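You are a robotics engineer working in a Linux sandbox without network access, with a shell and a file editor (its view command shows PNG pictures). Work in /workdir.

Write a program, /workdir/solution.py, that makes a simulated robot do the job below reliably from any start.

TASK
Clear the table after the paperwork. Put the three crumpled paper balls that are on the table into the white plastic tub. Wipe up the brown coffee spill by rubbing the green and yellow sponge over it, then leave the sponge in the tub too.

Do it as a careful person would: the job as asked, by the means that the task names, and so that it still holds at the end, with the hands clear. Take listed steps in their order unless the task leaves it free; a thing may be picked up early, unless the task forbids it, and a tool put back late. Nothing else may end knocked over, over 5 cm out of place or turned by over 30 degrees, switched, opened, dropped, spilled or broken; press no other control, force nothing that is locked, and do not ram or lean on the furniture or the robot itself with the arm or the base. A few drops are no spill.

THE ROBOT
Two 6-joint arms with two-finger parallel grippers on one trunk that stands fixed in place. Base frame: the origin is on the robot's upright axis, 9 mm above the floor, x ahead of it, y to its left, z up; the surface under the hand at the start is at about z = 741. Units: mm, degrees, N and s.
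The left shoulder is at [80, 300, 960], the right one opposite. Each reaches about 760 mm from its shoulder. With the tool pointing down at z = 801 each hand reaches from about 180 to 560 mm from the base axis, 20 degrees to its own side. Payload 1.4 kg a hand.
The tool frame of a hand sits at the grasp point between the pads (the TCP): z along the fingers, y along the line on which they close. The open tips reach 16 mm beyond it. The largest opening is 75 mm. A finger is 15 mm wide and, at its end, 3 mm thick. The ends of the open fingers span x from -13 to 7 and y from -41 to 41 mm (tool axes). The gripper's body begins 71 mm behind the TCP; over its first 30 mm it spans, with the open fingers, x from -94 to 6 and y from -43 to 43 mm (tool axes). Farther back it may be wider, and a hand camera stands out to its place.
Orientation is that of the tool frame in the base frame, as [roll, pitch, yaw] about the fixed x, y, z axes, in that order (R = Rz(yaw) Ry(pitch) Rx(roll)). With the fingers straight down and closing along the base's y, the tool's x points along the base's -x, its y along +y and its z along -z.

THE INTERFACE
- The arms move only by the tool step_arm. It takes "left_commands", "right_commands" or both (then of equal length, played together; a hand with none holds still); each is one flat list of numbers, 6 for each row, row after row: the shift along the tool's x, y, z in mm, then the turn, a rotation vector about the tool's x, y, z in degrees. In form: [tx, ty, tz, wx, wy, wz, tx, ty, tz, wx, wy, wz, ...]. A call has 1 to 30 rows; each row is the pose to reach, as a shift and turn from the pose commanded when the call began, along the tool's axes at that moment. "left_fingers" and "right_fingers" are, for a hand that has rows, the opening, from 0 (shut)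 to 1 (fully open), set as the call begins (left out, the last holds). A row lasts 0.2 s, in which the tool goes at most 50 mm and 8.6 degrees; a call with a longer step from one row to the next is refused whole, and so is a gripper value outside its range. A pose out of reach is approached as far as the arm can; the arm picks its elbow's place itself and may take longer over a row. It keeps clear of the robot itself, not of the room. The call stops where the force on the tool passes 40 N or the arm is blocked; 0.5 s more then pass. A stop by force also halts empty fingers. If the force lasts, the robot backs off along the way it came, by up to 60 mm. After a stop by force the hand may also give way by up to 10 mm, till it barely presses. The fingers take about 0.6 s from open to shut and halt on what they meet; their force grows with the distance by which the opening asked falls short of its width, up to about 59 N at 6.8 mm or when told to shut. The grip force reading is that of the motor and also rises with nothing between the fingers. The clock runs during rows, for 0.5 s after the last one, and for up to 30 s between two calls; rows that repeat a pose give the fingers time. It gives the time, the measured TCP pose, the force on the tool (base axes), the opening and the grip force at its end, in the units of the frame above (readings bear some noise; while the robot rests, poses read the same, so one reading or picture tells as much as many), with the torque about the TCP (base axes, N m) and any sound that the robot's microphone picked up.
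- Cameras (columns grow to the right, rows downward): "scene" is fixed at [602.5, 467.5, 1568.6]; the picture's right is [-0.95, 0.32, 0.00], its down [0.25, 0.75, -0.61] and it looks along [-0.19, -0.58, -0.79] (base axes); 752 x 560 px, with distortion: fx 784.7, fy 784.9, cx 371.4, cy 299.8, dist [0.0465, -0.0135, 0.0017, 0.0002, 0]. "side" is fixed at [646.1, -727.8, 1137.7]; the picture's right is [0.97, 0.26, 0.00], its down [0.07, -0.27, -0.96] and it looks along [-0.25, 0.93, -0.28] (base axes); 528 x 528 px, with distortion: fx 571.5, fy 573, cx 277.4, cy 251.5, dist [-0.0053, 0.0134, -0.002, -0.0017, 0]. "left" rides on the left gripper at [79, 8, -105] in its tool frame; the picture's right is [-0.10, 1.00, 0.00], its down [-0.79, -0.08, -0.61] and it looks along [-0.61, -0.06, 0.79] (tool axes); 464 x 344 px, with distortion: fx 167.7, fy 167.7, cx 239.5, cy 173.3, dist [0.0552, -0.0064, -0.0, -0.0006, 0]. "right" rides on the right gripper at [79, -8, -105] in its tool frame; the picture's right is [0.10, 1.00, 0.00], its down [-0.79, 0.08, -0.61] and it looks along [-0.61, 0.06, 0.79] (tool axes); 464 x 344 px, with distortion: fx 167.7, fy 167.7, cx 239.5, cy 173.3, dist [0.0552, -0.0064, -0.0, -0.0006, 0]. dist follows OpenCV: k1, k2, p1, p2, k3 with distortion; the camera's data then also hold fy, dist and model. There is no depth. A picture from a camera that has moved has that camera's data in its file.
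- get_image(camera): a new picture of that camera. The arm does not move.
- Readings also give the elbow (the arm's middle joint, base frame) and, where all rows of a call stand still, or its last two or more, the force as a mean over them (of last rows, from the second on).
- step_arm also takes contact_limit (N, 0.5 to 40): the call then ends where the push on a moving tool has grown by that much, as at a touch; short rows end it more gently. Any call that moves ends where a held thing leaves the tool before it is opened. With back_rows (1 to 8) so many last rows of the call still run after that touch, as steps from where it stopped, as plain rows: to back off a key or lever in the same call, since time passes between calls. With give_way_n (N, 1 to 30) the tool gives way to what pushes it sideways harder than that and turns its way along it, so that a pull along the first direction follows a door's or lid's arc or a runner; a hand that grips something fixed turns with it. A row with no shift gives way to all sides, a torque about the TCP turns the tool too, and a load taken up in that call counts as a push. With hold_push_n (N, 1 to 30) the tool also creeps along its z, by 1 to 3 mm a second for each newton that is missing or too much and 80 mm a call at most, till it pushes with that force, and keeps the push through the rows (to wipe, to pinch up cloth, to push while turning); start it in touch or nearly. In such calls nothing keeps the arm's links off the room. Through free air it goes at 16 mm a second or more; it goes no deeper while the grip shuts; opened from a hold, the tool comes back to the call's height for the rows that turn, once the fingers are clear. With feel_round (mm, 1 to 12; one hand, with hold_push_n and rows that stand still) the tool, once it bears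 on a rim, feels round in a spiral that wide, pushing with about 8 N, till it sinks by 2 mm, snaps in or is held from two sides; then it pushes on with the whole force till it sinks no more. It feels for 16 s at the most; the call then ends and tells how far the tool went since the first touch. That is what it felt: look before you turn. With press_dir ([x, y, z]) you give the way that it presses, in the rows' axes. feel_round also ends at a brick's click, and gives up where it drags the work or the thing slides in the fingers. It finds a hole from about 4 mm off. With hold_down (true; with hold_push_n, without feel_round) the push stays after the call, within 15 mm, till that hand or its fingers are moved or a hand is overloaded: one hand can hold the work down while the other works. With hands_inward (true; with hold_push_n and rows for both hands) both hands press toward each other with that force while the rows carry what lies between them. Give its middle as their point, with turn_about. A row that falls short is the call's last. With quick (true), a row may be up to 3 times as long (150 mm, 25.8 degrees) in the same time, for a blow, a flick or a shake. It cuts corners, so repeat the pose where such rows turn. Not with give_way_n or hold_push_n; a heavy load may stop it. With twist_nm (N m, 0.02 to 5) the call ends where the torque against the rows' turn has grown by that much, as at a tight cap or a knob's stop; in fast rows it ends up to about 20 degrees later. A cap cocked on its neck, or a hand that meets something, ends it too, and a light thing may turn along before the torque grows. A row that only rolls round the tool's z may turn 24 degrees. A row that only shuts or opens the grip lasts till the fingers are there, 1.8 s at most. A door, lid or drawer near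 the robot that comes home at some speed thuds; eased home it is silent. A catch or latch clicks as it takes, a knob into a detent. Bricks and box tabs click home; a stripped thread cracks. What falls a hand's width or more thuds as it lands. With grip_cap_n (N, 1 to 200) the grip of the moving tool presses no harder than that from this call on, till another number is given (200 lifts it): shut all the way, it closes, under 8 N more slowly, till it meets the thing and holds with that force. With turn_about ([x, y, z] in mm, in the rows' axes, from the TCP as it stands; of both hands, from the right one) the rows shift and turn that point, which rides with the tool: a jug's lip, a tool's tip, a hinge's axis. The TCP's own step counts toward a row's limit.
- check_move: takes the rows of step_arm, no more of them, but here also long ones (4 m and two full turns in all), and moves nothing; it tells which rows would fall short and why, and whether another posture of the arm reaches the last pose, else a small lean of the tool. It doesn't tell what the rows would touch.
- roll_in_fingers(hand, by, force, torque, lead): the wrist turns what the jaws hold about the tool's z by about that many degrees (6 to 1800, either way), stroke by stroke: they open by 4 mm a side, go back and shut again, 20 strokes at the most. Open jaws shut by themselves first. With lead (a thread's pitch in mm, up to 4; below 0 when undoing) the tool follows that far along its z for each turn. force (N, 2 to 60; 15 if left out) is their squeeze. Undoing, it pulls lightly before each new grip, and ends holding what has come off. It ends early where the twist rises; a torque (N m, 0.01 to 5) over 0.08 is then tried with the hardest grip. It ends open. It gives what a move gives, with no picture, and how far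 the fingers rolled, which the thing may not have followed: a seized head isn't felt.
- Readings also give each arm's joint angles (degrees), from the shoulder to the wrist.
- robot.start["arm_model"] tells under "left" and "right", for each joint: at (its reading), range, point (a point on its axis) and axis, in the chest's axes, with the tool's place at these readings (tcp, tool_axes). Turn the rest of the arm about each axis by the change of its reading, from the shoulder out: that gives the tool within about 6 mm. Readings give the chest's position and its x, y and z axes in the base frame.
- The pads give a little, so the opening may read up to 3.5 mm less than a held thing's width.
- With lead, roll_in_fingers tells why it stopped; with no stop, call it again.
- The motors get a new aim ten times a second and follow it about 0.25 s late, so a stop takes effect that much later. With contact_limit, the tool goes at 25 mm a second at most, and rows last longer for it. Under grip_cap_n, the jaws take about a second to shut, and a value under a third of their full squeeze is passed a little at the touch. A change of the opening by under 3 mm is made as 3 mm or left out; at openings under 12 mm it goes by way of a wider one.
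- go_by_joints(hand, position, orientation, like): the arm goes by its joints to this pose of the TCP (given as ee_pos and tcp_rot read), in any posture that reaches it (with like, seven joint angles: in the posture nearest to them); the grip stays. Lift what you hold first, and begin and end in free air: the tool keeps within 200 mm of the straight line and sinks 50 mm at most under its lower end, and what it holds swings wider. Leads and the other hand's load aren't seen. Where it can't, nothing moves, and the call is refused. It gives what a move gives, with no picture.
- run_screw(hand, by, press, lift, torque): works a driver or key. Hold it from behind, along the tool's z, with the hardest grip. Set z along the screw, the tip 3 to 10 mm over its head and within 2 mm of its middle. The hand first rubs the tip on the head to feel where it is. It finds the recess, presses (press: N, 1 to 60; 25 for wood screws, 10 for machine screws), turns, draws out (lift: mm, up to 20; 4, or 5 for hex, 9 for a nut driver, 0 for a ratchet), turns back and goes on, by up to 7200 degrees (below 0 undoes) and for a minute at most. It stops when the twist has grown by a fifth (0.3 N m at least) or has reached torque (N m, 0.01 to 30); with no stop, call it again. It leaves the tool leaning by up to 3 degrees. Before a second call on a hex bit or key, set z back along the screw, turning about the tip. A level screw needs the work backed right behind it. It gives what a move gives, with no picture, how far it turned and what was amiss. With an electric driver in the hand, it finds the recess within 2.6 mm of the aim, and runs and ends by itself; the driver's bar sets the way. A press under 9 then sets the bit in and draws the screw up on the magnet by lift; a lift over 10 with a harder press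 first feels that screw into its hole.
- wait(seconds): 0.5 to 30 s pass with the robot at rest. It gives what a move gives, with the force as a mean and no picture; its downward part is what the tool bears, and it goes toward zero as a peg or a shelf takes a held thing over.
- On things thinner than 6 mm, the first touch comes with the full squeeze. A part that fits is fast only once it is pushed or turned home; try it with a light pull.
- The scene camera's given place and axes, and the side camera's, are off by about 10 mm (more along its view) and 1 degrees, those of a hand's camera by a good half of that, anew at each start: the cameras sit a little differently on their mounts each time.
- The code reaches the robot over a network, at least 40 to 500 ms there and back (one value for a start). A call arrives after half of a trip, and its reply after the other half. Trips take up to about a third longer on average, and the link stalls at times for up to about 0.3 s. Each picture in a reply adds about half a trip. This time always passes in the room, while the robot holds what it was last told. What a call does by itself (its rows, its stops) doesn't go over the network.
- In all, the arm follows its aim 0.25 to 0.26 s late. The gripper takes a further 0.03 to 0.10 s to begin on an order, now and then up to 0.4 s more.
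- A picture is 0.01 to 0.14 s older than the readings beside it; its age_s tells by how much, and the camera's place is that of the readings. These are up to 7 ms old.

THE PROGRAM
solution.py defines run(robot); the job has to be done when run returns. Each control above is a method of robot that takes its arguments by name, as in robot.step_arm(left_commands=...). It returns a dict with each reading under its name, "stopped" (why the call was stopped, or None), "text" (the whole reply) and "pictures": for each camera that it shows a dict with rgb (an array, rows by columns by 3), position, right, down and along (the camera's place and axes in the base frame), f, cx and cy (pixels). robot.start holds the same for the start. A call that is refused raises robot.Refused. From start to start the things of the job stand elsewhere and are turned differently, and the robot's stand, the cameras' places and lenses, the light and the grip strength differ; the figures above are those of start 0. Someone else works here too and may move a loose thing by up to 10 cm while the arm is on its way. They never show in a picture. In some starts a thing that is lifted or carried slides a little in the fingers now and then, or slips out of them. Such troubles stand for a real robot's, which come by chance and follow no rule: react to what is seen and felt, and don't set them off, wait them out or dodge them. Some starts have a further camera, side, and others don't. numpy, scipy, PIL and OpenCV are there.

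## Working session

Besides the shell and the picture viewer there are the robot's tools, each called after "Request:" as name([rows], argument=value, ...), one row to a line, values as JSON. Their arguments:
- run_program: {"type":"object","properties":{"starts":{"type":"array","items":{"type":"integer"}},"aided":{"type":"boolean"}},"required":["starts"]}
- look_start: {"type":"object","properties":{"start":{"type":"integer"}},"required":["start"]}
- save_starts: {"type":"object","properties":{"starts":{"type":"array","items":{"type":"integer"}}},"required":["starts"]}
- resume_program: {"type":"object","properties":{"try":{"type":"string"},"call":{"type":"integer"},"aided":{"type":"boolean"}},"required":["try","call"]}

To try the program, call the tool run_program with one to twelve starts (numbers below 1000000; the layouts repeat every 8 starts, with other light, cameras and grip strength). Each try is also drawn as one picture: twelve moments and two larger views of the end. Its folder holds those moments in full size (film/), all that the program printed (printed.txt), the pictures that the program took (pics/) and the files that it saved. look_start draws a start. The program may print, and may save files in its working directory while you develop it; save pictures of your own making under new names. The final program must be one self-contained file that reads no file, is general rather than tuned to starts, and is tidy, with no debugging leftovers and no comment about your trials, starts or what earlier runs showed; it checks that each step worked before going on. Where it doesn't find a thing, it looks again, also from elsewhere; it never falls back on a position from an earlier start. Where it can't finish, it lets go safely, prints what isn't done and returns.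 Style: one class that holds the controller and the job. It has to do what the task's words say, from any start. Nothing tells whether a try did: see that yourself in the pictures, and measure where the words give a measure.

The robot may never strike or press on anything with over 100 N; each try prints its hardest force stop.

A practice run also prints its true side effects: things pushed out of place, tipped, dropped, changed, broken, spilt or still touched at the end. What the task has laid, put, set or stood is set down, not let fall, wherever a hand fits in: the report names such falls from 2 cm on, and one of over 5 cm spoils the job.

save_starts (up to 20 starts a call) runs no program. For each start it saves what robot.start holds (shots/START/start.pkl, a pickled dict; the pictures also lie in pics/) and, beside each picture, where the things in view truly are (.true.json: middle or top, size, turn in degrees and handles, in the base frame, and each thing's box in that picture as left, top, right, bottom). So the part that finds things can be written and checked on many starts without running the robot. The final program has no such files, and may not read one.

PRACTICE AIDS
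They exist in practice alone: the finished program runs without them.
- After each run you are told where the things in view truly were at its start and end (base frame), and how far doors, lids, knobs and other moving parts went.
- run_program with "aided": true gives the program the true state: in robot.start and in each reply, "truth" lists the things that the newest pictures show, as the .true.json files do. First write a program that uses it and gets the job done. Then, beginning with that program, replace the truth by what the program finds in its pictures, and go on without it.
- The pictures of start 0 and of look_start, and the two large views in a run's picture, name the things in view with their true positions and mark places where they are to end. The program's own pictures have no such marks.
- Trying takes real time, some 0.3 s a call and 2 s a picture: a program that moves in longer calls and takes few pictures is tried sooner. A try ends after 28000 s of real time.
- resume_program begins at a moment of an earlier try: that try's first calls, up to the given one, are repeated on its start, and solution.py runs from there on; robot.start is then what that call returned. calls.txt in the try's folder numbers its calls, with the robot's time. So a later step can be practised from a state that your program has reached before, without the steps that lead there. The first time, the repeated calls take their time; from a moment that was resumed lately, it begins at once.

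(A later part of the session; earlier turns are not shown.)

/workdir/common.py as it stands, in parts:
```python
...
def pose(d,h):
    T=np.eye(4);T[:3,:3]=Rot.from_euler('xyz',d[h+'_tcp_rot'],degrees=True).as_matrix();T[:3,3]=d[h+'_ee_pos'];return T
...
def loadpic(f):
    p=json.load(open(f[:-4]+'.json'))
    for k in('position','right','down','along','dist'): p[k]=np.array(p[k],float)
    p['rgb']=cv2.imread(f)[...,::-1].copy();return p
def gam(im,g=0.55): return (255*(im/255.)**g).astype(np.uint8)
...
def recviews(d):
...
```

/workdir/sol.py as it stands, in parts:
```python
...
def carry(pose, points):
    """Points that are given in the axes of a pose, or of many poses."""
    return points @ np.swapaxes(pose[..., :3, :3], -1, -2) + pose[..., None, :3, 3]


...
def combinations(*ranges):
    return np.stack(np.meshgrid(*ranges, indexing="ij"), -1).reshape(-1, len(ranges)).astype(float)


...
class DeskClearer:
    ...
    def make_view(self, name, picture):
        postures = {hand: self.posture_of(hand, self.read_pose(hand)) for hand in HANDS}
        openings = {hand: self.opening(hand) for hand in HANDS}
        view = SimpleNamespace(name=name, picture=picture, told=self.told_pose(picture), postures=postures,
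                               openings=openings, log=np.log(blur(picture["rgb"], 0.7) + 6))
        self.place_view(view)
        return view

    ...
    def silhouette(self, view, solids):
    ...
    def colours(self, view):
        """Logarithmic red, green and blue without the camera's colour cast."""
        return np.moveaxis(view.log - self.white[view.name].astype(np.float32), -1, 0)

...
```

```bash
cd /workdir && cat src/6move.py src/7job.py
```

```text
    # ------------------------------------------------------------------ moving

    def aimed_posture(self, hand):
        return self.posture_of(hand, self.aim[hand])

    def chain(self, hand, postures, steps):
        """Finely spaced postures from the commanded one through these."""
        corners = np.r_[[self.aimed_posture(hand)], np.clip(postures, POSTURE_MIN, POSTURE_MAX)]
        return np.concatenate(np.linspace(corners[:-1], corners[1:], steps, axis=1))

    def follow(self, hand, postures, speed, **options):
        """Leads an arm through postures, easing in and out; tells whether it went all the way."""
        path = self.pose_of(hand, self.chain(hand, postures, 500))
        steps = step_between(path[:-1], path[1:])
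        effort = np.cumsum(np.maximum(length(steps[:, :3]) / (0.2 * speed), length(steps[:, 3:]) / 7.5))
        share = np.linspace(0, 1, int(1.5 * effort[-1]) + 3)[1:]
        rows = path[1:][np.searchsorted(effort, effort[-1] * share * share * (3 - 2 * share))]
        for part in np.split(rows, range(30, len(rows), 30)):
            commands = step_between(self.aim[hand], part).ravel().tolist()
            self.reading = self.robot.step_arm(**{hand + "_commands": commands}, **options)
            self.aim[hand] = part[-1]
            if self.reading["stopped"] or "out of reach" in self.reading["text"]:
                self.aim[hand] = path[length(step_between(self.read_pose(hand), path) * [1, 1, 1, 4, 4, 4]).argmin()]
            if self.reading["stopped"]:
                return False
        return True

    def glide(self, hand, goal, speed=SLOW, **options):
        """Moves the tool straight to a pose, allowing for how far it trails its command."""
        target, read, aim = self.corrected(hand, goal, -self.error[hand]), self.read_pose(hand), self.aim[hand]
        trail = np.clip(aim[:3, 3] - read[:3, 3], -15, 15)
        line = aim @ nudge(np.linspace(0, step_between(aim, shifted(target, trail)), 7)[1:])
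        return self.follow(hand, self.posture_of(hand, line), speed, **options)

    def withdraw(self, hand):
        """Draws the open fingers up from what they have set down, square to their closing line."""
        near = self.way_in(self.aim[hand])[1]
        outward = turn("z", self.azimuth(hand, near[:3, 3]))[:, 0]
        stages = shifted(np.linspace(self.aim[hand], near, 5)[1:], REVERSAL_DRIFT * outward)
        self.follow(hand, self.posture_of(hand, stages), SLOW)

    def rise(self, hand):
        """Lifts the tool straight up, clear of everything on the desk, as far as the arm allows."""
        tool = self.tool(hand)
        stages = shifted(tool, np.arange(10, self.desk + 30 + HOVER - tool[2, 3], 10)[:, None] * UP)
        if len(stages) > 1:
            self.follow(hand, self.posture_for(hand, stages), 1.5 * SLOW)

    def travel(self, hand, posture):
        """Takes an arm to a posture over the things on the desk, by the shortest way that is clear."""
        start = self.aimed_posture(hand)
        points = self.hand_points(self.opening(hand))
        if self.held and self.held.hand == hand:
            points = np.r_[points, self.load_points(self.held)]
        ends = np.array([start, posture])
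        high = ends * [1, 0, 0, 0, 1, 1] + LOOKOUT

        def cost(lift):
            swept = carry(self.true_pose(hand, self.chain(hand, way(lift), 25)), points)
            gaps = np.minimum(self.gap_to_furniture(swept), swept[..., 2] - self.desk - 70).min(1)
            return lift + shortfall(gaps.min(), min(gaps[0], gaps[-1], 30), 8)

        def way(lift):
            return np.r_[ends + lift * (high - ends), [posture]]

        arrived = self.follow(hand, way(min((0, 0.15, 0.3, 0.6, 1), key=cost)), 0.8 * FAST if self.held else FAST)
        self.bound_trail(hand, -12, 12)
        return arrived

    def bound_trail(self, hand, least, most):
        """Corrects the reckoned command after stops and pressing: in free air it lies this near to the tool."""
        trail = (self.aim[hand] - self.read_pose(hand))[:3, 3]
        self.aim[hand] = shifted(self.aim[hand], np.clip(trail, least, most) - trail)

    def park(self, hand, **options):
        """Folds an arm out to its side, out of the way of the other and of the cameras."""
        parked = FOLDED + [105 * np.sign(self.shoulder[hand][1]), 0, 0, 0, 0, 0]
        if np.abs(self.aimed_posture(hand) - parked).max() > 3:
            self.rise(hand)
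            self.follow(hand, [LOOKOUT + [self.aimed_posture(hand)[0], 0, 10, 0, 0, 0], parked], FAST, **options)

    def set_fingers(self, hand, opening, squeeze=200.0):
        self.reading = self.robot.step_arm(**{hand + "_commands": [0.0] * 6 * (4 if opening else 8),
                                              hand + "_fingers": opening / FULL_OPENING}, grip_cap_n=squeeze)

    # ------------------------------------------------------------------ surveying

    def look_from(self, hand, postures):
        """Views from a hand's camera in these postures, all high above the desk; the arm ends parked."""
        views = []
        for posture in postures:
            self.follow(hand, [posture], FAST)
            views += self.look(hand)
        self.park(hand)
        return views

    def look_all_round(self, offset):
        """Views of the whole desk from all cameras."""
        for hand in HANDS:
            self.park(hand)
        views = self.look(*self.fixed_cameras)
        for hand, side in zip(HANDS, (1, -1)):
            views += self.look_from(hand, [OVERVIEW + [side * (offset + way), 0, 0, 0, 0, 0] for way in (35, 0, -40)])
        return views

    def look_at(self, hand, point):
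        """Views of a point from a hand above it and from the main fixed camera; keeps track of the tub."""
        self.park(HANDS[hand == HANDS[0]])
        self.travel(hand, self.viewpoint(hand, point))
        views = self.look(hand, *self.fixed_cameras[:1])
        self.track_tub(views)
        return views

    def get_bearings(self):
        """Finds the tub, calibrates the cameras and the hands on it, and takes stock of the desk."""
        for hand in HANDS:
            self.park(hand, **{hand + "_fingers": 1})
        for offset in (None, 0, 18, -18):
            self.desk, self.error = DESK_HEIGHT_GUESS, {name: np.zeros(6) for name in self.error}
            views = self.look(*self.fixed_cameras) if offset is None else self.look_all_round(offset)
            spotted = self.spot_tub(views)
            if offset is None and spotted.score < 0.75:
                continue
            self.tub = spotted.pose
            for hand in HANDS:
                azimuth = np.clip(self.azimuth(hand, self.tub[:3, 3]), -60, 60)
                views += self.look_from(hand, SURVEY + [azimuth, 0, 0, 0, 0, 0])
                self.calibrate_mount(hand, [view for view in views if view.name == hand])
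            agreeing = self.calibrate(views)
            if len(agreeing) > 1 and abs(self.desk - DESK_HEIGHT_GUESS) < 35:
                self.tub_home = self.tub
                self.fixed_cameras = [name for name in self.fixed_cameras if name in agreeing]
                self.take_stock([view for view in views if view.name in agreeing or view.name in HANDS])
                return
        raise RuntimeError("the tub was not found")

    def take_stock(self, views):
        """Notes what lies on the desk."""
        self.loose = [thing for kind in (BALL, SPONGE) for thing in self.find(kind, views, WORK_AREA)]
        if not len(self.spill):
            self.spill = self.find_spill(views)
        self.map_clutter(views)

    def search_again(self):
        """Takes stock anew, each time from somewhat different places."""
        self.searches, self.dropped = self.searches + 1, False
        views = self.look_all_round(12 * (self.searches % 3 - 1))
        self.track_tub(views)
        self.take_stock(views)

    def find(self, kind, views, area):
        """The surest things of a kind within an area, as many as there can still be."""
        things = self.find_balls(views, area) if kind is BALL else [self.find_sponge(views, area)]
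        return [thing for thing in things if thing][:max(kind.count - self.number_stowed(kind), 1)]

    def number_stowed(self, kind):
        return sum(thing.kind is kind for thing in self.stowed)

    def lying(self, kind):
        return [thing for thing in self.loose if thing.kind is kind]

    def refind(self, thing, views):
        """Looks for a thing round where it lay; returns it as it lies now, or None."""
        others = [other for other in self.loose if other is not thing]
        found = [new for new in self.find(thing.kind, views, around(thing.pose[:3, 3], 140))
                 if all(apart(new.pose, other.pose) > 35 for other in others)]
        self.loose = others + found[:1]
        return found[0] if found else None

    # ------------------------------------------------------------------ handling

    def grips(self, hand):
        return HELD_WIDTHS[0] < self.opening(hand) < HELD_WIDTHS[1]

    def holding(self):
        """Whether the thing that was taken is still between the fingers; if it is gone, they open."""
        if self.held and not self.grips(self.held.hand):
            hand, self.held, self.dropped = self.held.hand, None, True
            self.rise(hand)
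            self.set_fingers(hand, FULL_OPENING)
        return bool(self.held)

    def failures(self, hand, thing):
        """How often a hand has failed to take a thing from where it lies."""
        return sum(tried == hand and apart(pose, thing.pose) < 40 for tried, pose in self.failed_grasps)

    def choose(self, kind, purpose):
        """The hand and the thing of this kind that make the best grasp, with its cost."""
        def cost(hand, thing):
            return min(self.plan_grasp(hand, thing, purpose).total, 2 * HOPELESS) + 4 * self.failures(hand, thing) ** 2

        choices = [SimpleNamespace(hand=hand, thing=thing, cost=cost(hand, thing))
                   for thing in self.lying(kind) for hand in self.hands_by_nearness(thing.pose[:3, 3])]
        return min(choices, key=lambda choice: choice.cost)

    def fetch(self, kind, purpose):
        """Has the handiest thing of this kind in a hand, unless this try fails."""
        if self.holding() and self.held.kind is kind:
            return True
        self.let_go()
        if self.dropped or not self.lying(kind):
            self.search_again()
        if not self.lying(kind):
            return False
        choice = self.choose(kind, purpose)
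        if choice.cost > AWKWARD and (place := self.plan_tub_shift(self.lying(kind))) is not None:
            self.slide_tub(place)
            choice = self.choose(kind, purpose)
        if not self.pick_up(choice.hand, choice.thing, purpose):
            self.failed_grasps.append((choice.hand, choice.thing.pose))
        return bool(self.held)

    def approach(self, hand, thing, purpose):
        """Brings the open hand to just above a thing; returns the pose in which to grasp it, or None."""
        plan = self.plan_grasp(hand, thing, purpose)
        if plan.cost >= HOPELESS:
            return None
        hover, near, goal = self.way_in(plan.pose)
        return goal if self.travel(hand, self.posture_for(hand, hover)) and self.glide(hand, near) else None

    def pick_up(self, hand, thing, purpose):
        """Takes a thing from the desk, looking from above and then from close by; tells whether it is held."""
        expected = thing.pose
        for second_try in (False, True):
            thing = self.refind(thing, self.look_at(hand, expected[:3, 3]))
            if not thing or apart(thing.pose, expected) > 45 or (goal := self.approach(hand, thing, purpose)) is None:
                break
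            seen = self.close_look(*self.look(hand), thing)
            if seen is not None and length(step_between(thing.pose, seen)) < (30 if second_try else 18):
                goal, thing.pose = seen @ np.linalg.inv(thing.pose) @ goal, seen
            elif not second_try:
                self.rise(hand)
                continue
            if np.isinf(self.strain(hand, goal)):
                self.rise(hand)
                goal = self.approach(hand, thing, purpose)
            if goal is not None:
                self.grasp(hand, thing, shifted(goal, -min(4 * self.failures(hand, thing), 8) * UP))
            break
        self.rise(hand)
        return self.holding()

    def grasp(self, hand, thing, goal):
        """Comes down round a thing in short stages, each of which corrects the last, and shuts the fingers."""
        rising = unit((self.way_in(goal)[1] - goal)[:3, 3])
        stages = [shifted(goal, height * rising) for height in (48, 40, 12, 0)]
        if all(self.glide(hand, stage) and self.tool(hand)[2, 3] < stage[2, 3] + 20 for stage in stages):
            self.set_fingers(hand, 0, thing.kind.squeeze)
            if self.grips(hand):
                self.held = self.as_load(hand, self.tool(hand), thing)
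                self.loose = [other for other in self.loose if other is not thing]
            else:
                self.set_fingers(hand, FULL_OPENING)
        self.glide(hand, shifted(goal, STANDOFF * rising))

    def release(self, goal):
        """Lets go of the held thing at a pose and withdraws the hand, making sure that nothing comes along.

        Fingers that open against both walls of the tub would lift it, and have to ease off. A thing that has
        twisted and jammed between them is squared by a new grip.
        """
        hand, kind, self.held = self.held.hand, self.held.kind, None
        self.set_fingers(hand, kind.release)
        if self.opening(hand) < kind.release - 0.8:
            self.set_fingers(hand, self.opening(hand) - 5)
        for _ in range(3):
            self.withdraw(hand)
            before = self.look(hand)
            self.rise(hand)
            wedged, jammed = self.came_along(*before, *self.look(hand))
            if not (wedged or jammed):
                break
            opening = min(self.opening(hand), kind.release) * (0.9 if wedged else 1)
            for stage in self.way_in(goal)[1:]:
                self.glide(hand, stage)
            self.set_fingers(hand, 0, kind.squeeze)
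            self.set_fingers(hand, opening)
        self.rise(hand)
        self.set_fingers(hand, FULL_OPENING)

    def set_down(self, goal, slack):
        """Lowers the held thing from above a pose and lets go if it gets that near; returns it as it lies, or None."""
        load = self.held
        arrived = self.glide(load.hand, self.way_in(goal)[1]) and self.glide(load.hand, goal)
        if not (self.holding() and arrived and self.tool(load.hand)[2, 3] < goal[2, 3] + slack):
            self.rise(load.hand)
            return None
        pose = self.tool(load.hand) @ load.grip
        self.release(goal)
        return SimpleNamespace(kind=load.kind, pose=frame(pose[:3, 3], turn("z", yaw_of(pose))), votes=5)

    def hover_over(self, goal):
        """Carries the held thing to above a pose; tells whether it got there."""
        arrived = self.travel(self.held.hand, self.posture_for(self.held.hand, self.way_in(goal)[0]))
        return self.holding() and arrived

    def relay(self, target):
        """Sets the held thing down on the desk where it can be taken better for a target."""
        plan = self.plan_relay(self.held, target)
        if plan.cost < HOPELESS and self.hover_over(plan.pose) and (thing := self.set_down(plan.pose, 20)):
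            self.loose.append(thing)

    def let_go(self):
        """Sets down whatever is held: on a free spot, or else on what lies right below it."""
        if self.holding():
            self.relay(self.shoulder[self.held.hand])
        if self.holding():
            hand, self.held, self.dropped = self.held.hand, None, True
            tool = self.tool(hand)
            self.glide(hand, shifted(tool, (self.desk + 25 - tool[2, 3]) * UP), contact_limit=5)
            self.set_fingers(hand, FULL_OPENING)
            self.rise(hand)

    def slide_tub(self, place):
        """Takes the tub by its rim, slides it over the desk to a place and looks where it has got to."""
        plan = self.plan_tub_grip(place)
        if plan.cost >= HOPELESS:
            return
        hand, home = plan.hand, self.tub_home
        self.look_at(hand, self.tub[:3, 3])
        hover, near, goal = self.way_in(self.tub @ plan.grip)
        if self.tub_home is home and self.travel(hand, self.posture_for(hand, hover)):
            if self.glide(hand, near) and self.glide(hand, goal):
                self.set_fingers(hand, 0, TUB_SQUEEZE)
                if self.opening(hand) > TUB_LEAST_WALL:
                    self.glide(hand, place @ plan.grip, SLOW / 2)
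                    self.tub = place
                self.set_fingers(hand, FULL_OPENING)
            self.rise(hand)
            self.look_at(hand, self.tub[:3, 3])
            self.tub_home = home

    # ------------------------------------------------------------------ the job

    def put_in_tub(self):
        """Sets the held thing down in the tub, making sure from above that the tub is still there."""
        hand = self.held.hand
        self.look_at(hand, self.tub[:3, 3])
        for _ in range(3):
            plan = self.holding() and self.plan_stowing(self.held)
            if not plan or plan.cost >= HOPELESS or not self.hover_over(plan.pose):
                return
            before = self.tub
            self.track_tub(self.look(hand, *self.fixed_cameras[:1]))
            goal = self.tub @ np.linalg.inv(before) @ plan.pose
            if length(step_between(plan.pose, goal)) < 12:
                if thing := self.set_down(goal, 45):
                    thing.pose = np.linalg.inv(self.tub) @ thing.pose
                    self.stowed.append(thing)
                return

    def count_in_tub(self, kind):
        """Looks from above how many things of a kind are in the tub."""
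        middle = self.tub[:3, 3]
        view = self.look_at(self.hands_by_nearness(middle)[0], middle)[0]
        return self.balls_in_tub(view) if kind is BALL else int(self.sponge_in_tub(view))

    def stow(self, kind):
        """Puts all things of a kind into the tub; tells whether they are there and none is left on the desk."""
        relayed, recounts = False, 0
        for _ in range(5 * kind.count + 5):
            if self.fetch(kind, self.stowing_cost):
                relayed = self.plan_stowing(self.held).cost > (HOPELESS if relayed else REGRASP)
                if relayed:
                    self.relay(self.tub[:3, 3])
                else:
                    self.put_in_tub()
            if not (self.holding() or self.dropped or self.lying(kind)):
                counts = self.count_in_tub(kind), self.number_stowed(kind)
                if (max(counts) if recounts and self.tub_shows else min(counts)) >= kind.count:
                    return True
                recounts += 1
                if recounts > 3:
                    break
        return False

    def rub(self, poses):
        """Presses the held sponge lightly on the desk and leads it through poses."""
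        hand = self.held.hand
        if self.hover_over(poses[0]) and self.glide(hand, shifted(poses[0], 25 * UP)) and self.glide(hand, poses[0]):
            lift = self.corrected(hand, self.aim[hand], self.error[hand])[2, 3] - poses[0, 2, 3]
            path = np.concatenate(np.linspace(poses[:-1], poses[1:], 6, axis=1))
            press = {"hold_push_n": WIPE_PUSH, "press_dir": (-self.aim[hand][2, :3]).tolist()}
            self.reading = self.robot.step_arm(**{hand + "_commands": [0.0] * 6 * 6}, **press)
            self.follow(hand, self.posture_for(hand, shifted(path, lift * UP)), SLOW, **press)
            self.follow(hand, [self.posture_of(hand, shifted(self.aim[hand], 80 * UP))], SLOW)
            self.bound_trail(hand, [-6, -6, 5], [6, 6, 5])
        self.rise(hand)

    def inspect_spill(self, hand):
        """The coffee that still shows from either side of the spill."""
        views = []
        for aside in (-170, 170):
            self.holding()
            self.travel(hand, self.viewpoint(hand, self.spill.mean(0), aside))
            views += self.look(hand)
        return self.coffee_left(views)

    def wipe(self):
        """Rubs the sponge over the spill until no coffee shows; tells whether that came about."""
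        for _ in range(2):
            if not len(self.spill):
                self.search_again()
        stain, relayed = self.spill, False
        for _ in range(9 if len(stain) else 0):
            if not self.fetch(SPONGE, self.wiping_cost):
                continue
            hand, plan = self.held.hand, self.plan_wiping(self.held, stain)
            relayed = plan.cost > (HOPELESS if relayed else REGRASP)
            if relayed:
                self.relay(self.spill.mean(0))
                continue
            self.rub(plan.poses)
            stain = self.inspect_spill(hand)
            if len(stain) < 4:
                return True
        return False

    def put_tub_back(self):
        """Slides the tub back if the robot has moved it; tells whether it was last seen in its place."""
        for _ in range(3):
            if apart(self.tub, self.tub_home) > 25:
                self.let_go()
                self.slide_tub(self.tub_home)
        return self.tub_shows and apart(self.tub, self.tub_home) <= 25

    def run(self):
        to_do = {"the three paper balls in the tub": lambda: self.stow(BALL),
                 "the coffee wiped up": self.wipe,
                 "the sponge in the tub": lambda: self.stow(SPONGE),
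                 "the tub in its place": self.put_tub_back}
        try:
            self.get_bearings()
            for outcome, step in list(to_do.items()):
                if step():
                    del to_do[outcome]
        except (RuntimeError, self.robot.Refused) as trouble:
            print("Stopped:", trouble)
        with suppress(self.robot.Refused):
            self.let_go()
            for hand in HANDS:
                self.park(hand)
        print("Not done: " + "; ".join(to_do) if to_do else "The desk is cleared.")


def run(robot):
    DeskClearer(robot).run()
```

```bash
cd /workdir && cat src/dev.py build.py mkres.sh t53.py t52.py ed.py; cat lg ev seq; sed -n 1,80p common.py; ls runs | tail -30
```

```text
# ---- development recorder
import pickle, time, traceback
np.set_printoptions(precision=1, suppress=True, linewidth=200)
_LOG = []
def _say(*a):
    _LOG.append(' '.join(str(x) for x in a))
def _fmt(x):
    if isinstance(x, SimpleNamespace):
        d = vars(x)
        if 'count' in d: return 'kind%d' % x.count
        if 'log' in d: return 'v:' + x.name
        o = ('B' if x.kind is BALL else 'S') if 'kind' in d else ''
        if 'hand' in d: o += x.hand[0]
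        if d.get('pose') is not None: o += _fmt(x.pose)
        if 'grip' in d: o += 'g' + _fmt(x.grip[:3, 3])
        return o + ''.join(' %s=%.1f' % (k, d[k]) for k in ('cost', 'total', 'votes', 'score') if k in d)
    if isinstance(x, np.ndarray):
        if x.shape == (4, 4): return '(%.0f %.0f %.0f|%.0f t%.0f)' % (*x[:3, 3], np.degrees(np.arctan2(-x[0, 1], x[1, 1])), np.degrees(np.arccos(min(1, abs(x[2, 2])))))
        return str(x.round(0).astype(int)) if x.size <= 6 and x.ndim == 1 else 'arr%s' % (x.shape,)
    if isinstance(x, (list, tuple)): return '[' + ', '.join(map(_fmt, x[:5])) + ']'
    if callable(x): return ''
    return '%.1f' % x if isinstance(x, float) else str(x)
class _Rec:
    def __init__(s, robot):
        s.r = robot; s.start = robot.start; s.Refused = robot.Refused; s.calls = []
    def __getattr__(s, name):
        def f(**kw):
            r = getattr(s.r, name)(**kw)
            s.calls.append((name, kw, {k: v for k, v in r.items() if k != 'pictures'}))
            n = len(s.calls)
            extra = [k + ':' + str(v)[:150] for k, v in r.items() if v and k not in s.start and k != 'truth' and 'joints allow' not in k and 'mean force' not in k]
            if r.get('stopped') or extra: _say('   #%d' % n, 'STOP' if r.get('stopped') else '', r.get('stopped') or '', *extra)
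            return r
        return f
def _wrap(name):
    f = getattr(DeskClearer, name)
    def g(self, *a, **k):
        n0 = len(self.robot.calls)
        r = f(self, *a, **k); x = ''
        if name == 'set_fingers': x = 'w=%.1f f=%.1f tool %s trail %s F%s' % (self.opening(a[0]), self.reading[a[0] + '_grasp_force'], _fmt(self.tool(a[0])), _fmt((self.aim[a[0]] - self.read_pose(a[0]))[:3, 3]), self.reading[a[0] + '_contact_force'])
        if name in ('track_tub', 'calibrate'): x = _fmt(self.tub)
        if name == 'calibrate': x += str({h: self.error[h].round(1).tolist() for h in HANDS})
        if name == 'take_stock': x = _fmt(self.loose) + (_fmt(self.spill.mean(0)) if self.spill is not None else '')
        if name == 'look': x = 'pic%d' % sum(c[0] == 'get_image' for c in self.robot.calls); a = ()
        if name == 'came_along':
            fr = cv2.erode(a[0].free * a[1].free, None, iterations=10)
            tips = self.silhouette(a[1], [carry(self.tool(a[1].name), combinations([-20, 40], [-45, 45], [0, 45]))])
            x = 'dz %.0f' % (a[1].pose - a[0].pose)[2, 3]
            for u in (fr > self.open_desk(a[0]), fr * tips > 0):
                q = [np.array(np.gradient(blur(view.log[..., 2], 4)))[:, u].ravel() for view in a]
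                x += ' %.2f/%.2f' % (u.mean(), unit(q[0]) @ unit(q[1]))
        if name == 'set_fingers' and a[1]: x += ' span %.0f' % self.span_in_tub(carry(self.tool(a[0]), self.hand_points(a[1])))
        if name == 'track_tub' and not self.tub_shows: x += ' UNSEEN'
        if name == 'pick_up': x = _fmt(self.held)
        if name == 'plan_grasp' and a[2].__name__ == '<lambda>': return r
        _say('#%d-%d' % (n0, len(self.robot.calls)), name, *map(_fmt, a), '->', _fmt(r), x)
        return r
    setattr(DeskClearer, name, g)
for _n in 'set_fingers track_tub calibrate take_stock refind close_look pick_up set_down relay plan_grasp stow wipe rub balls_in_tub count_in_tub coffee_left slide_tub plan_tub_shift came_along'.split():
    if hasattr(DeskClearer, _n): _wrap(_n)
def run(robot):
    rec = _Rec(robot); t = time.process_time()
    try: DeskClearer(rec).run()
    except Exception: _say(traceback.format_exc()); print(traceback.format_exc()[-600:])
    pickle.dump(({k: v for k, v in robot.start.items()}, rec.calls), open('rec.pkl', 'wb'))
    open('log.txt', 'w').write('\n'.join(_LOG) + '\n')
    print('calls', len(rec.calls), 'cpu %.0f' % (time.process_time() - t))
import glob,sys
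s=''.join(open(f).read() for f in sorted(glob.glob('src/[0-9]*.py')))
open('sol.py','w').write(s)
if len(sys.argv)>1: open('solution.py','w').write(s+(open('src/dev.py').read() if sys.argv[1]=='dev' else ''))
python build.py dev; cat >> solution.py <<E
import base64, zlib
def run(robot):
    J = object.__new__(DeskClearer); vars(J).update(pickle.loads(zlib.decompress(base64.b64decode("$(cat /tmp/state.txt)"))))
    J.robot = _Rec(robot); J.reading = robot.start; J.held = SimpleNamespace(kind=SPONGE, hand='right', grip=J.grip)
    J.loose, J.stowed = [], []; J.clutter = np.full((5, 5), 500.0)
    J.release(J.goal); _say([(c[2].get("right_ee_pos") if c[0] == "step_arm" else [(t["centre"], t.get("yaw")) for t in c[2]["truth"] if t["name"] == "sponge"]) for c in J.robot.calls])
    for h in HANDS: J.park(h)
    print('\n'.join(l[:600] for l in _LOG))
E
from common import *
import sol,base64,zlib
R=Replay('runs/028_start264203');J=sol.DeskClearer(R);rel=J.release
class Stop(Exception): pass
def f(goal):
    if R.n>190:
        st={k:v for k,v in vars(J).items() if k in('fixed_cameras','error','white','shoulder','aim','told_mount','mount','desk','tub','tub_home','searches','dropped','tub_shows')}
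        st['goal']=goal;st['grip']=J.held.grip;print(R.n)
        open('/tmp/state.txt','w').write(base64.b64encode(zlib.compress(pickle.dumps(st))).decode());raise Stop
    rel(goal)
J.release=f
try: J.run()
except Stop: pass
from common import *
from sol import *
import sys
for d in sys.argv[1:]:
    J,V,V0=recviews(d)
    ns=[int(l[1:].split('-')[0]) for l in open(d+'/log.txt') if 'came_along' in l]
    for n in ns:
        b,a=[v for v in V if v.n<=n][-2:]
        t=[t for v in V if v.n<=b.n for t in v.truth or [] if t['name']=='white tub'][-1]
        J.tub=frame(np.r_[t['centre'][:2],J.desk+97],turn('z',t['yaw']))
        for a in [a]+([v for v in V if v.n>n and v.name==a.name][:3] if '025' in d and n==ns[-1] else []):
            o=[]
            for s in (3,5,8):
                m=cv2.erode(b.free*a.free,None,iterations=2*s)>J.open_desk(b)
                g=[np.array(np.gradient(blur(v.log[...,2],s)))[:,m].ravel() for v in (b,a)]
                o.append('%.2f/%.2f'%(m.mean(),unit(g[0])@unit(g[1])))
            print(d[5:],b.n,a.n,*o)
import re
def sub(f,a,b):
    p='src/'+f+'.py';s=open(p).read();assert s.count(a)==1,(f,s.count(a),a);open(p,'w').write(s.replace(a,b))
def meth(f,name,text):
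    "replace a method"
    p='src/'+f+'.py';s=open(p).read()
    m=re.search(r'(    @staticmethod\n)?    def %s\(.*?(?=\n    def |\n    @static|\n    # ---|\n\ndef |\Z)'%name,s,re.S);assert m,name
    open(p,'w').write(s[:m.start()]+text.lstrip('\n')+s[m.end()+(0 if text else 1):])
#!/bin/bash
grep -v 'set_fingers .* 75.0\|track_tub' runs/$1/log.txt | sed 's/|-0 t0//g; s/\[v:scene, v:[a-z]*, v:[a-z]*, v:[a-z]*, v:[a-z]*\]//; s/ -> None w/ w/; s/votes=/v/g; s/cost=/c/g; s/total=/T/g; s/score=/s/g; s/#[0-9]*-/#/; s/  */ /g; s/plan_grasp [a-z]* [BS]([^)]*)[^>]*>/plan/; s/refind [BS]([^)]*)[^[]*/refind /; s/set_fingers/fing/; s/v://g' | cut -c1-${2:-230}
#!/bin/bash
# events of note in a run
./lg $1 ${2:-120} | grep 'STOP\|-> False\|-> None $\|take_stock\|relay\|count_in\|coffee_left\|Error\|sound\|thud' | grep -v ' rub ' | sed 's/stopped in row [0-9]* ([a-z]* hand)://; s/; the commanded.*//; s/take_stock -> None/stock/; s/coffee_left \[.*\] -> arr/cof/; s/ v[0-9.]*//g' | tail -n +2 | tr '\n' ' '; echo
#!/bin/bash
for r in runs/$1*; do echo -n "${r#*start} "; ls $r/pics/*.png | xargs -n1 basename | grep -v '^000' | sed 's/.png//; s/_left/L/; s/_right/R/; s/[0-9]*_scene/s/; s/[0-9]*_side/d/' | tail -n +${2:-14} | tr '\n' ' ' | sed 's/ s/s/g'; echo; done
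import json,glob,pickle,numpy as np,os
def truth(s):
    th={}
    for f in glob.glob(f'shots/{s}/pics/*.true.json'):
        for t in json.load(open(f))['things']:
            th[(t['name'],tuple(t['centre']))]=t
    return list(th.values())
def start(s): return pickle.load(open(f'shots/{s}/start.pkl','rb'))
def allstarts(): return sorted(int(x) for x in os.listdir('shots'))
from scipy.spatial.transform import Rotation as Rot
from scipy.optimize import least_squares
def camR(p): return np.array([p['right'],p['down'],p['along']],float).T
def proj(p,X,R=None,C=None):
    R=camR(p) if R is None else R; C=np.array(p['position']) if C is None else C
    Y=(np.asarray(X,float)-C)@R; x=Y[...,0]/Y[...,2]; y=Y[...,1]/Y[...,2]
    k1,k2,p1,p2,k3=p.get('dist',[0]*5); r2=x*x+y*y; g=1+k1*r2+k2*r2*r2+k3*r2**3
    return np.stack([p['f']*(x*g+2*p1*x*y+p2*(r2+2*x*x))+p['cx'],p.get('fy',p['f'])*(y*g+p1*(r2+2*y*y)+2*p2*x*y)+p['cy']],-1)
def corners(t):
    s=np.array(t['size'])/2
    c=np.array([[i,j,k] for i in(-1,1) for j in(-1,1) for k in(-1,1)])*s
    return Rot.from_euler('z',t['yaw'],degrees=True).apply(c)+t['centre']
def truecam(p,things,shape,prior=30.):
    U=[t for t in things if 'box' in t and 'size' in t and t.get('tilt',9)==0 and t['name']!='marker pen']
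    R0=camR(p);C0=np.array(p['position'],float)
    keep=[]
    for t in U:
        Y=(corners(t)-C0)@R0
        if (Y[:,2]>20).all() and (np.hypot(Y[:,0],Y[:,1])/Y[:,2]).max()<1.9: keep.append(t)
    B=[t for t in things if t['name']=='paper ball' and 'box' in t and 0<t['box'][0] and t['box'][2]<shape[1] and 0<t['box'][1] and t['box'][3]<shape[0]]
    def res(x):
        R=Rot.from_rotvec(np.radians(x[3:])).as_matrix()@R0; C=C0+x[:3]; r=[x[:3]/prior,x[3:]/10]
        for t in keep:
            u=proj(p,corners(t),R,C); r.append(np.r_[u.min(0),u.max(0)]-t['box'])
        for t in B:
            u=proj(p,corners(t),R,C); b=np.array(t['box']); r.append(0.5*((u.min(0)+u.max(0))/2-(b[:2]+b[2:])/2))
        return np.concatenate(r)
    s=least_squares(res,np.zeros(6),loss='soft_l1')
    sd=np.sqrt(np.diag(np.linalg.inv(s.jac.T@s.jac)))*0.5
    return s.x,len(keep),len(B),np.sqrt(np.mean(s.fun[6:]**2)) if len(s.fun)>6 else 0,sd
def pose(d,h):
    T=np.eye(4);T[:3,:3]=Rot.from_euler('xyz',d[h+'_tcp_rot'],degrees=True).as_matrix();T[:3,3]=d[h+'_ee_pos'];return T
import cv2
def loadpic(f):
    p=json.load(open(f[:-4]+'.json'))
    for k in('position','right','down','along','dist'): p[k]=np.array(p[k],float)
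    p['rgb']=cv2.imread(f)[...,::-1].copy();return p
def gam(im,g=0.55): return (255*(im/255.)**g).astype(np.uint8)
def loadrun(d):
    L=pickle.load(open(d+'/log.pkl','rb'))
    F=sorted((f for f in glob.glob(d+'/pics/*.png') if not os.path.basename(f).startswith('000')),key=lambda f:int(os.path.basename(f).split('_')[0]))
    for e,f in zip(L,F): e['file']=f;e['pic']=loadpic(f)
    return L
def shot(s):
    from sol import DeskClearer,SimpleNamespace
    d=start(s);J=DeskClearer(SimpleNamespace(start=d));J.tub,out=pickle.load(open(f'cal/s{s}.pkl','rb'));J.desk=J.tub[2,3]-98
    for n,(e,w) in out.items(): J.error[n]=e;J.white[n]=w
    return J,[J.make_view(n,d['pictures'][n]) for n in out]
def patch(J,v,c,ext=45,n=60):
    from sol import unit,UP
    r=unit(np.array(c,float)-v.pose[:3,3]);a=unit(np.cross(r,UP));b=np.cross(r,a);t=np.linspace(-ext,ext,n)
    u=J.project(v,c+t[None,:,None]*a+t[:,None,None]*b).astype(np.float32)
    im=cv2.remap(v.picture['rgb'],u[...,0],u[...,1],cv2.INTER_LINEAR)
    return np.clip((im+6.)*np.exp(-J.white[v.name])-6,0,255).astype(np.uint8)[...,::-1]
def loadrec(d):
    S,C=pickle.load(open(d+'/rec.pkl','rb'))
    F=sorted((f for f in glob.glob(d+'/pics/*.png') if not os.path.basename(f).startswith('000')),key=lambda f:int(os.path.basename(f).split('_')[0]))
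    for c,f in zip([c for c in C if c[0]=='get_image'],F): c[2]['file']=f
    return S,C
class Replay:
    "feeds a recorded run back; stops when the calls differ in kind"
    class Refused(Exception): pass
    def __init__(s,d): s.start,s.C=loadrec(d);s.n=0
    def __getattr__(s,name):
        def f(**kw):
            c=s.C[s.n];s.n+=1
            assert c[0]==name and kw.get('camera')==c[1].get('camera'),(s.n,name,c[0])
            return dict(c[2],pictures={kw['camera']:loadpic(c[2]['file'])} if name=='get_image' else {})
        return f
def recviews(d):
    "calibrated controller and all views of a recorded run (cached calibration)"
023_start153198
023_start164200
023_start264203
023_start275313
023_start375316
023_start386426
023_start497531
023_start508644
023_start619757
023_start720862
023_start831975
023_start942085
024_start164200
024_start264203
024_start386426
025_start264203
026_start264203
027_start264203
028_start204
028_start264203
028_start61028
028_start70001
028_start70002
028_start70003
028_start70004
028_start70005
028_start70006
028_start70007
029_start264203
030_start264203
```

```bash
cd /workdir && sed -n 80,140p common.py; cat e4.py | head -70; for d in runs/028*; do echo $d; grep came_along $d/log.txt | cut -c1-150; done; ls runs/029*/pics runs/030*/pics; cat runs/030*/printed.txt | cut -c1-400
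```

```text
    "calibrated controller and all views of a recorded run (cached calibration)"
    from sol import DeskClearer,SimpleNamespace,HANDS,WORK_AREA
    S,C=loadrec(d);J=DeskClearer(SimpleNamespace(start=S));V=[]
    n0=int([l for l in open(d+'/log.txt') if ' calibrate ' in l][-1][1:].split('-')[0])
    for n,c in enumerate(C,1):
        if c[0]=='get_image': v=J.make_view(c[1]['camera'],loadpic(c[2]['file']));v.n=n;v.truth=c[2].get('truth');v.file=c[2]['file'];V.append(v)
        elif 'left_ee_pos' in c[2]: J.reading=c[2]
    V0=[v for v in V if v.n<=n0][-20:]
    if os.path.exists(d+'/cal.pkl'): J.tub,J.desk,J.error,J.white,J.mount=pickle.load(open(d+'/cal.pkl','rb'))
    else:
        J.tub=J.spot_tub([v for v in V0 if v.name not in HANDS] if n0<40 else V0[-20:]).pose
        for h in HANDS: J.calibrate_mount(h,[v for v in V0 if v.name==h])
        for v in V0: J.place_view(v)
        J.calibrate(V0);pickle.dump((J.tub,J.desk,J.error,J.white,J.mount),open(d+'/cal.pkl','wb'))
    for v in V: J.place_view(v)
    return J,V,V0
def world(s):
    "controller whose map is the truth of a start"
    from sol import DeskClearer,SimpleNamespace,frame,turn,BALL,SPONGE,level_grid,WORK_AREA,outside_box,within
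    J=DeskClearer(SimpleNamespace(start=start(s)));G=level_grid(*WORK_AREA,0,4.);J.clutter=np.full(G.shape[:2],500.)
    for t in truth(s):
        P=frame(np.array(t.get('centre',[0,0,0]),float),turn('z',t.get('yaw',0)))
        if t['name']=='white tub': J.desk=P[2,3]-50;P[2,3]+=47;J.tub=P
        elif t['name']=='paper ball': J.loose.append(SimpleNamespace(kind=BALL,pose=frame(P[:3,3]),size=t['size']))
        elif t['name']=='sponge': J.loose.append(SimpleNamespace(kind=SPONGE,pose=P))
        elif 'size' in t and 'page' not in t['name']: J.clutter=np.minimum(J.clutter,outside_box(within(P,G),np.array(t['size'])/2,0))
    return J
from ed import *
sub('1head','WIPE_PUSH = 4.0\n','''# How far friction in the joints shifts the tool toward the shoulder as it turns from sinking to rising.
REVERSAL_DRIFT = 5.0
WIPE_PUSH = 4.0
''')
meth('4find','tub_came_along','''
    def came_along(self, before, after):
        """Whether the tub, and whether something at the fingertips, keeps its place in the view of a rising hand."""
        def unmoved(region, least_share):
            slopes = [np.array(np.gradient(blur(view.log[..., 2], 4)))[:, region].ravel() for view in (before, after)]
            return region.mean() > least_share and unit(slopes[0]) @ unit(slopes[1]) > 0.65

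        free = cv2.erode(before.free * after.free, None, iterations=10)
        tool = self.true_pose(after.name, after.postures[after.name])
        tips = self.silhouette(after, [carry(tool, combinations([-20, 40], [-45, 45], [0, 45]))])
        return unmoved(free > self.open_desk(before), 0.12), unmoved(free * tips > 0, 0)
''')
meth('7job','release','''
    def release(self, goal):
        """Lets go of the held thing at a pose and withdraws the hand, making sure that nothing comes along.

        Fingers that open against both walls of the tub would lift it, and have to ease off. A thing that has
        twisted and jammed between them is squared by a new grip.
        """
        hand, kind, self.held = self.held.hand, self.held.kind, None
        self.set_fingers(hand, kind.release)
        if self.opening(hand) < kind.release - 0.8:
            self.set_fingers(hand, self.opening(hand) - 5)
        for _ in range(3):
            self.withdraw(hand)
            before = self.look(hand)
            self.rise(hand)
            wedged, jammed = self.came_along(*before, *self.look(hand))
            if not (wedged or jammed):
                break
            opening = min(self.opening(hand), kind.release) * (0.9 if wedged else 1)
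            for stage in self.way_in(goal)[1:]:
                self.glide(hand, stage)
            self.set_fingers(hand, 0, kind.squeeze)
            self.set_fingers(hand, opening)
        self.rise(hand)
        self.set_fingers(hand, FULL_OPENING)
''')
sub('6move','''    def rise(self, hand):''','''    def withdraw(self, hand):
        """Draws the open fingers up from what they have set down, square to their closing line."""
        near = self.way_in(self.aim[hand])[1]
        outward = turn("z", self.azimuth(hand, near[:3, 3]))[:, 0]
        stages = shifted(np.linspace(self.aim[hand], near, 5)[1:], REVERSAL_DRIFT * outward)
        self.follow(hand, self.posture_of(hand, stages), SLOW)

    def rise(self, hand):''')
s=open('src/dev.py').read();i=s.index("        if name == 'tub_came_along'");j=s.index("        if name == 'set_fingers' and a[1]")
open('src/dev.py','w').write((s[:i]+"""        if name == 'came_along':
            fr = cv2.erode(a[0].free * a[1].free, None, iterations=10)
            tips = self.silhouette(a[1], [carry(self.tool(a[1].name), combinations([-20, 40], [-45, 45], [0, 45]))])
            x = 'dz %.0f' % (a[1].pose - a[0].pose)[2, 3]
            for u in (fr > self.open_desk(a[0]), fr * tips > 0):
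                q = [np.array(np.gradient(blur(view.log[..., 2], 4)))[:, u].ravel() for view in a]
                x += ' %.2f/%.2f' % (u.mean(), unit(q[0]) @ unit(q[1]))
"""+s[j:]).replace('tub_came_along','came_along'))
runs/028_start204
#61-61 tub_came_along v:right v:right -> False share 0.29 corr 0.04
#88-88 tub_came_along v:right v:right -> False share 0.27 corr -0.08
#115-115 tub_came_along v:right v:right -> False share 0.59 corr -0.06
#164-164 tub_came_along v:right v:right -> False share 0.02 corr -0.18
#191-191 tub_came_along v:right v:right -> False share 0.42 corr 0.07
runs/028_start264203
#61-61 tub_came_along v:right v:right -> False share 0.27 corr 0.24
#88-88 tub_came_along v:right v:right -> False share 0.25 corr 0.01
#118-118 tub_came_along v:left v:left -> False share 0.24 corr -0.12
#173-173 tub_came_along v:right v:right -> False share 0.03 corr -0.15
#200-200 tub_came_along v:right v:right -> False share 0.29 corr 0.08
#252-252 tub_came_along v:right v:right -> False share 0.30 corr 0.03
runs/028_start61028
#61-61 tub_came_along v:right v:right -> False share 0.29 corr 0.05
#88-88 tub_came_along v:right v:right -> False share 0.33 corr -0.03
#115-115 tub_came_along v:right v:right -> False share 0.61 corr 0.00
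#175-175 tub_came_along v:right v:right -> False share 0.11 corr -0.10
#202-202 tub_came_along v:right v:right -> False share 0.32 corr -0.07
runs/028_start70001
#62-62 tub_came_along v:left v:left -> False share 0.35 corr 0.02
#89-89 tub_came_along v:left v:left -> False share 0.27 corr 0.06
#116-116 tub_came_along v:left v:left -> False share 0.30 corr 0.03
#157-157 tub_came_along v:right v:right -> False share 0.01 corr 0.64
#187-187 tub_came_along v:left v:left -> False share 0.44 corr -0.07
runs/028_start70002
#61-61 tub_came_along v:left v:left -> False share 0.37 corr -0.01
#88-88 tub_came_along v:left v:left -> False share 0.21 corr -0.10
#115-115 tub_came_along v:left v:left -> False share 0.20 corr -0.01
#177-177 tub_came_along v:right v:right -> False share 0.08 corr -0.02
#207-207 tub_came_along v:left v:left -> False share 0.36 corr -0.00
runs/028_start70003
#61-61 tub_came_along v:right v:right -> False share 0.30 corr 0.10
#88-88 tub_came_along v:right v:right -> False share 0.23 corr 0.02
#118-118 tub_came_along v:left v:left -> False share 0.26 corr -0.13
#178-178 tub_came_along v:right v:right -> False share 0.19 corr -0.06
runs/028_start70004
#62-62 tub_came_along v:left v:left -> False share 0.32 corr 0.04
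#91-91 tub_came_along v:right v:right -> False share 0.22 corr 0.15
#134-134 tub_came_along v:left v:left -> False share 0.22 corr -0.09
#175-175 tub_came_along v:right v:right -> False share 0.13 corr 0.06
#205-205 tub_came_along v:left v:left -> False share 0.22 corr 0.07
runs/028_start70005
#69-69 tub_came_along v:left v:left -> False share 0.29 corr 0.00
#98-98 tub_came_along v:right v:right -> False share 0.22 corr 0.08
#127-127 tub_came_along v:left v:left -> False share 0.23 corr -0.06
#174-174 tub_came_along v:right v:right -> False share 0.39 corr 0.09
runs/028_start70006
#61-61 tub_came_along v:left v:left -> False share 0.20 corr -0.11
#88-88 tub_came_along v:left v:left -> False share 0.57 corr -0.09
#115-115 tub_came_along v:left v:left -> False share 0.60 corr 0.04
#156-156 tub_came_along v:right v:right -> False share 0.00 corr 0.00
#186-186 tub_came_along v:left v:left -> False share 0.41 corr 0.03
runs/028_start70007
#62-62 tub_came_along v:right v:right -> False share 0.37 corr -0.06
#89-89 tub_came_along v:right v:right -> False share 0.31 corr 0.08
#119-119 tub_came_along v:left v:left -> False share 0.25 corr -0.10
#166-166 tub_came_along v:right v:right -> False share 0.37 corr 0.03
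runs/029_start264203/pics:
234_right.json
234_right.png
236_right.json
236_right.png

runs/030_start264203/pics:
235_right.json
235_right.png
237_right.json
237_right.png
#0-1 set_fingers right 75.0 -> None w=74.8 f=0.1 tool (409 136 785|102 t27) trail [ -2  -4 -13] F[-2.1, -2.7, 1.9] span 80
#5-5 came_along v:right v:right -> [False, False] dz 81 0.29/-0.02 0.04/-0.20
#5-6 set_fingers right 75.0 -> None w=74.7 f=0.0 tool (396 121 900|103 t25) trail [ 1  4 11] F[-0.5, -0.9, -2.3] span 0
[[404.5, 140.6, 786.3], [392.6, 130.2, 821.6], [([415.0, 113.0, 782.0], None)], [391.6, 126.1, 900.8], [([423.0, 98.0, 858.0], None)], [391.6, 126.1, 900.7]]
```

```bash
cd /workdir && cat > t55.py <<'E'
from common import *
from sol import *
import sys
tiles=[]
def measure(J,v):
    r,g,b=J.colours(v)
    col=(g-(r+b)/2>0.15)&(np.minimum(g-r+0.05,g-b)>0.0)
    green=np.minimum(g-r+0.05,g-b)>0.1
    tool=v.pose@np.linalg.inv(J.mount[v.name])
    tips=J.silhouette(v,[carry(tool,combinations([-45,55],[-50,50],[0,55]))])
    f=v.picture['f']
    return (green*tips).sum(),(col*tips).sum(),tips.sum(),f,green,tips
for d in sorted(glob.glob('runs/028*')):
    J,V,V0=recviews(d)
    L=open(d+'/log.txt').read().split('\n')
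    ns=[int(l[1:].split('-')[0]) for l in L if 'came_along' in l]
    vs=[[v for v in V if v.n<=n][-1] for n in ns[3:]]
    if '264203' in d:
        for f in ('runs/029_start264203/pics/236_right.png','runs/030_start264203/pics/237_right.png'):
            v=J.make_view('right',loadpic(f));v.n=f[5:8];vs.append(v)
    for v in vs:
        a,c,t,f,green,tips=measure(J,v)
        print(d[9:],v.n,int(a),int(c),int(t),round(f),'%.3f'%(a/f**2))
        im=gam(v.picture['rgb'][...,::-1]).copy()
        cs,_=cv2.findContours(tips.astype(np.uint8),cv2.RETR_LIST,cv2.CHAIN_APPROX_NONE);cv2.drawContours(im,cs,-1,(0,0,255),1)
        cs,_=cv2.findContours(green.astype(np.uint8),cv2.RETR_LIST,cv2.CHAIN_APPROX_NONE);cv2.drawContours(im,cs,-1,(255,0,255),1)
        cv2.putText(im,'%s %s %d'%(d[14:],v.n,a),(5,25),0,0.8,(255,0,0),2)
        tiles.append(cv2.resize(im,(300,222)))
while len(tiles)%5: tiles.append(0*tiles[0])
cv2.imwrite('v/a.png',np.vstack([np.hstack(tiles[i:i+5]) for i in range(0,len(tiles),5)]))
E
python build.py; python t55.py
```

```text
start204 164 2718 2725 18319 168 0.097
start204 191 1088 564 18319 168 0.039
start264203 173 2709 2721 15957 168 0.096
start264203 200 7345 7210 15957 168 0.261
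start264203 252 391 391 15957 168 0.014
start264203 029 1739 1699 15957 168 0.062
start264203 030 7385 7269 15957 168 0.263
start61028 175 2989 2991 20409 168 0.106
start61028 202 2983 2941 20409 168 0.106
start70001 157 1003 1001 17099 168 0.036
start70001 187 2610 2579 22142 168 0.093
start70002 177 2885 2996 20045 168 0.103
start70002 207 2217 2188 18586 168 0.079
start70003 178 2987 2963 17217 168 0.106
start70004 175 3082 3133 18165 168 0.110
start70004 205 2360 2384 17845 168 0.084
start70005 174 943 886 18309 168 0.034
start70006 156 2524 2487 16895 168 0.090
start70006 186 2175 2195 18717 168 0.077
start70007 166 1061 967 19733 168 0.038
```

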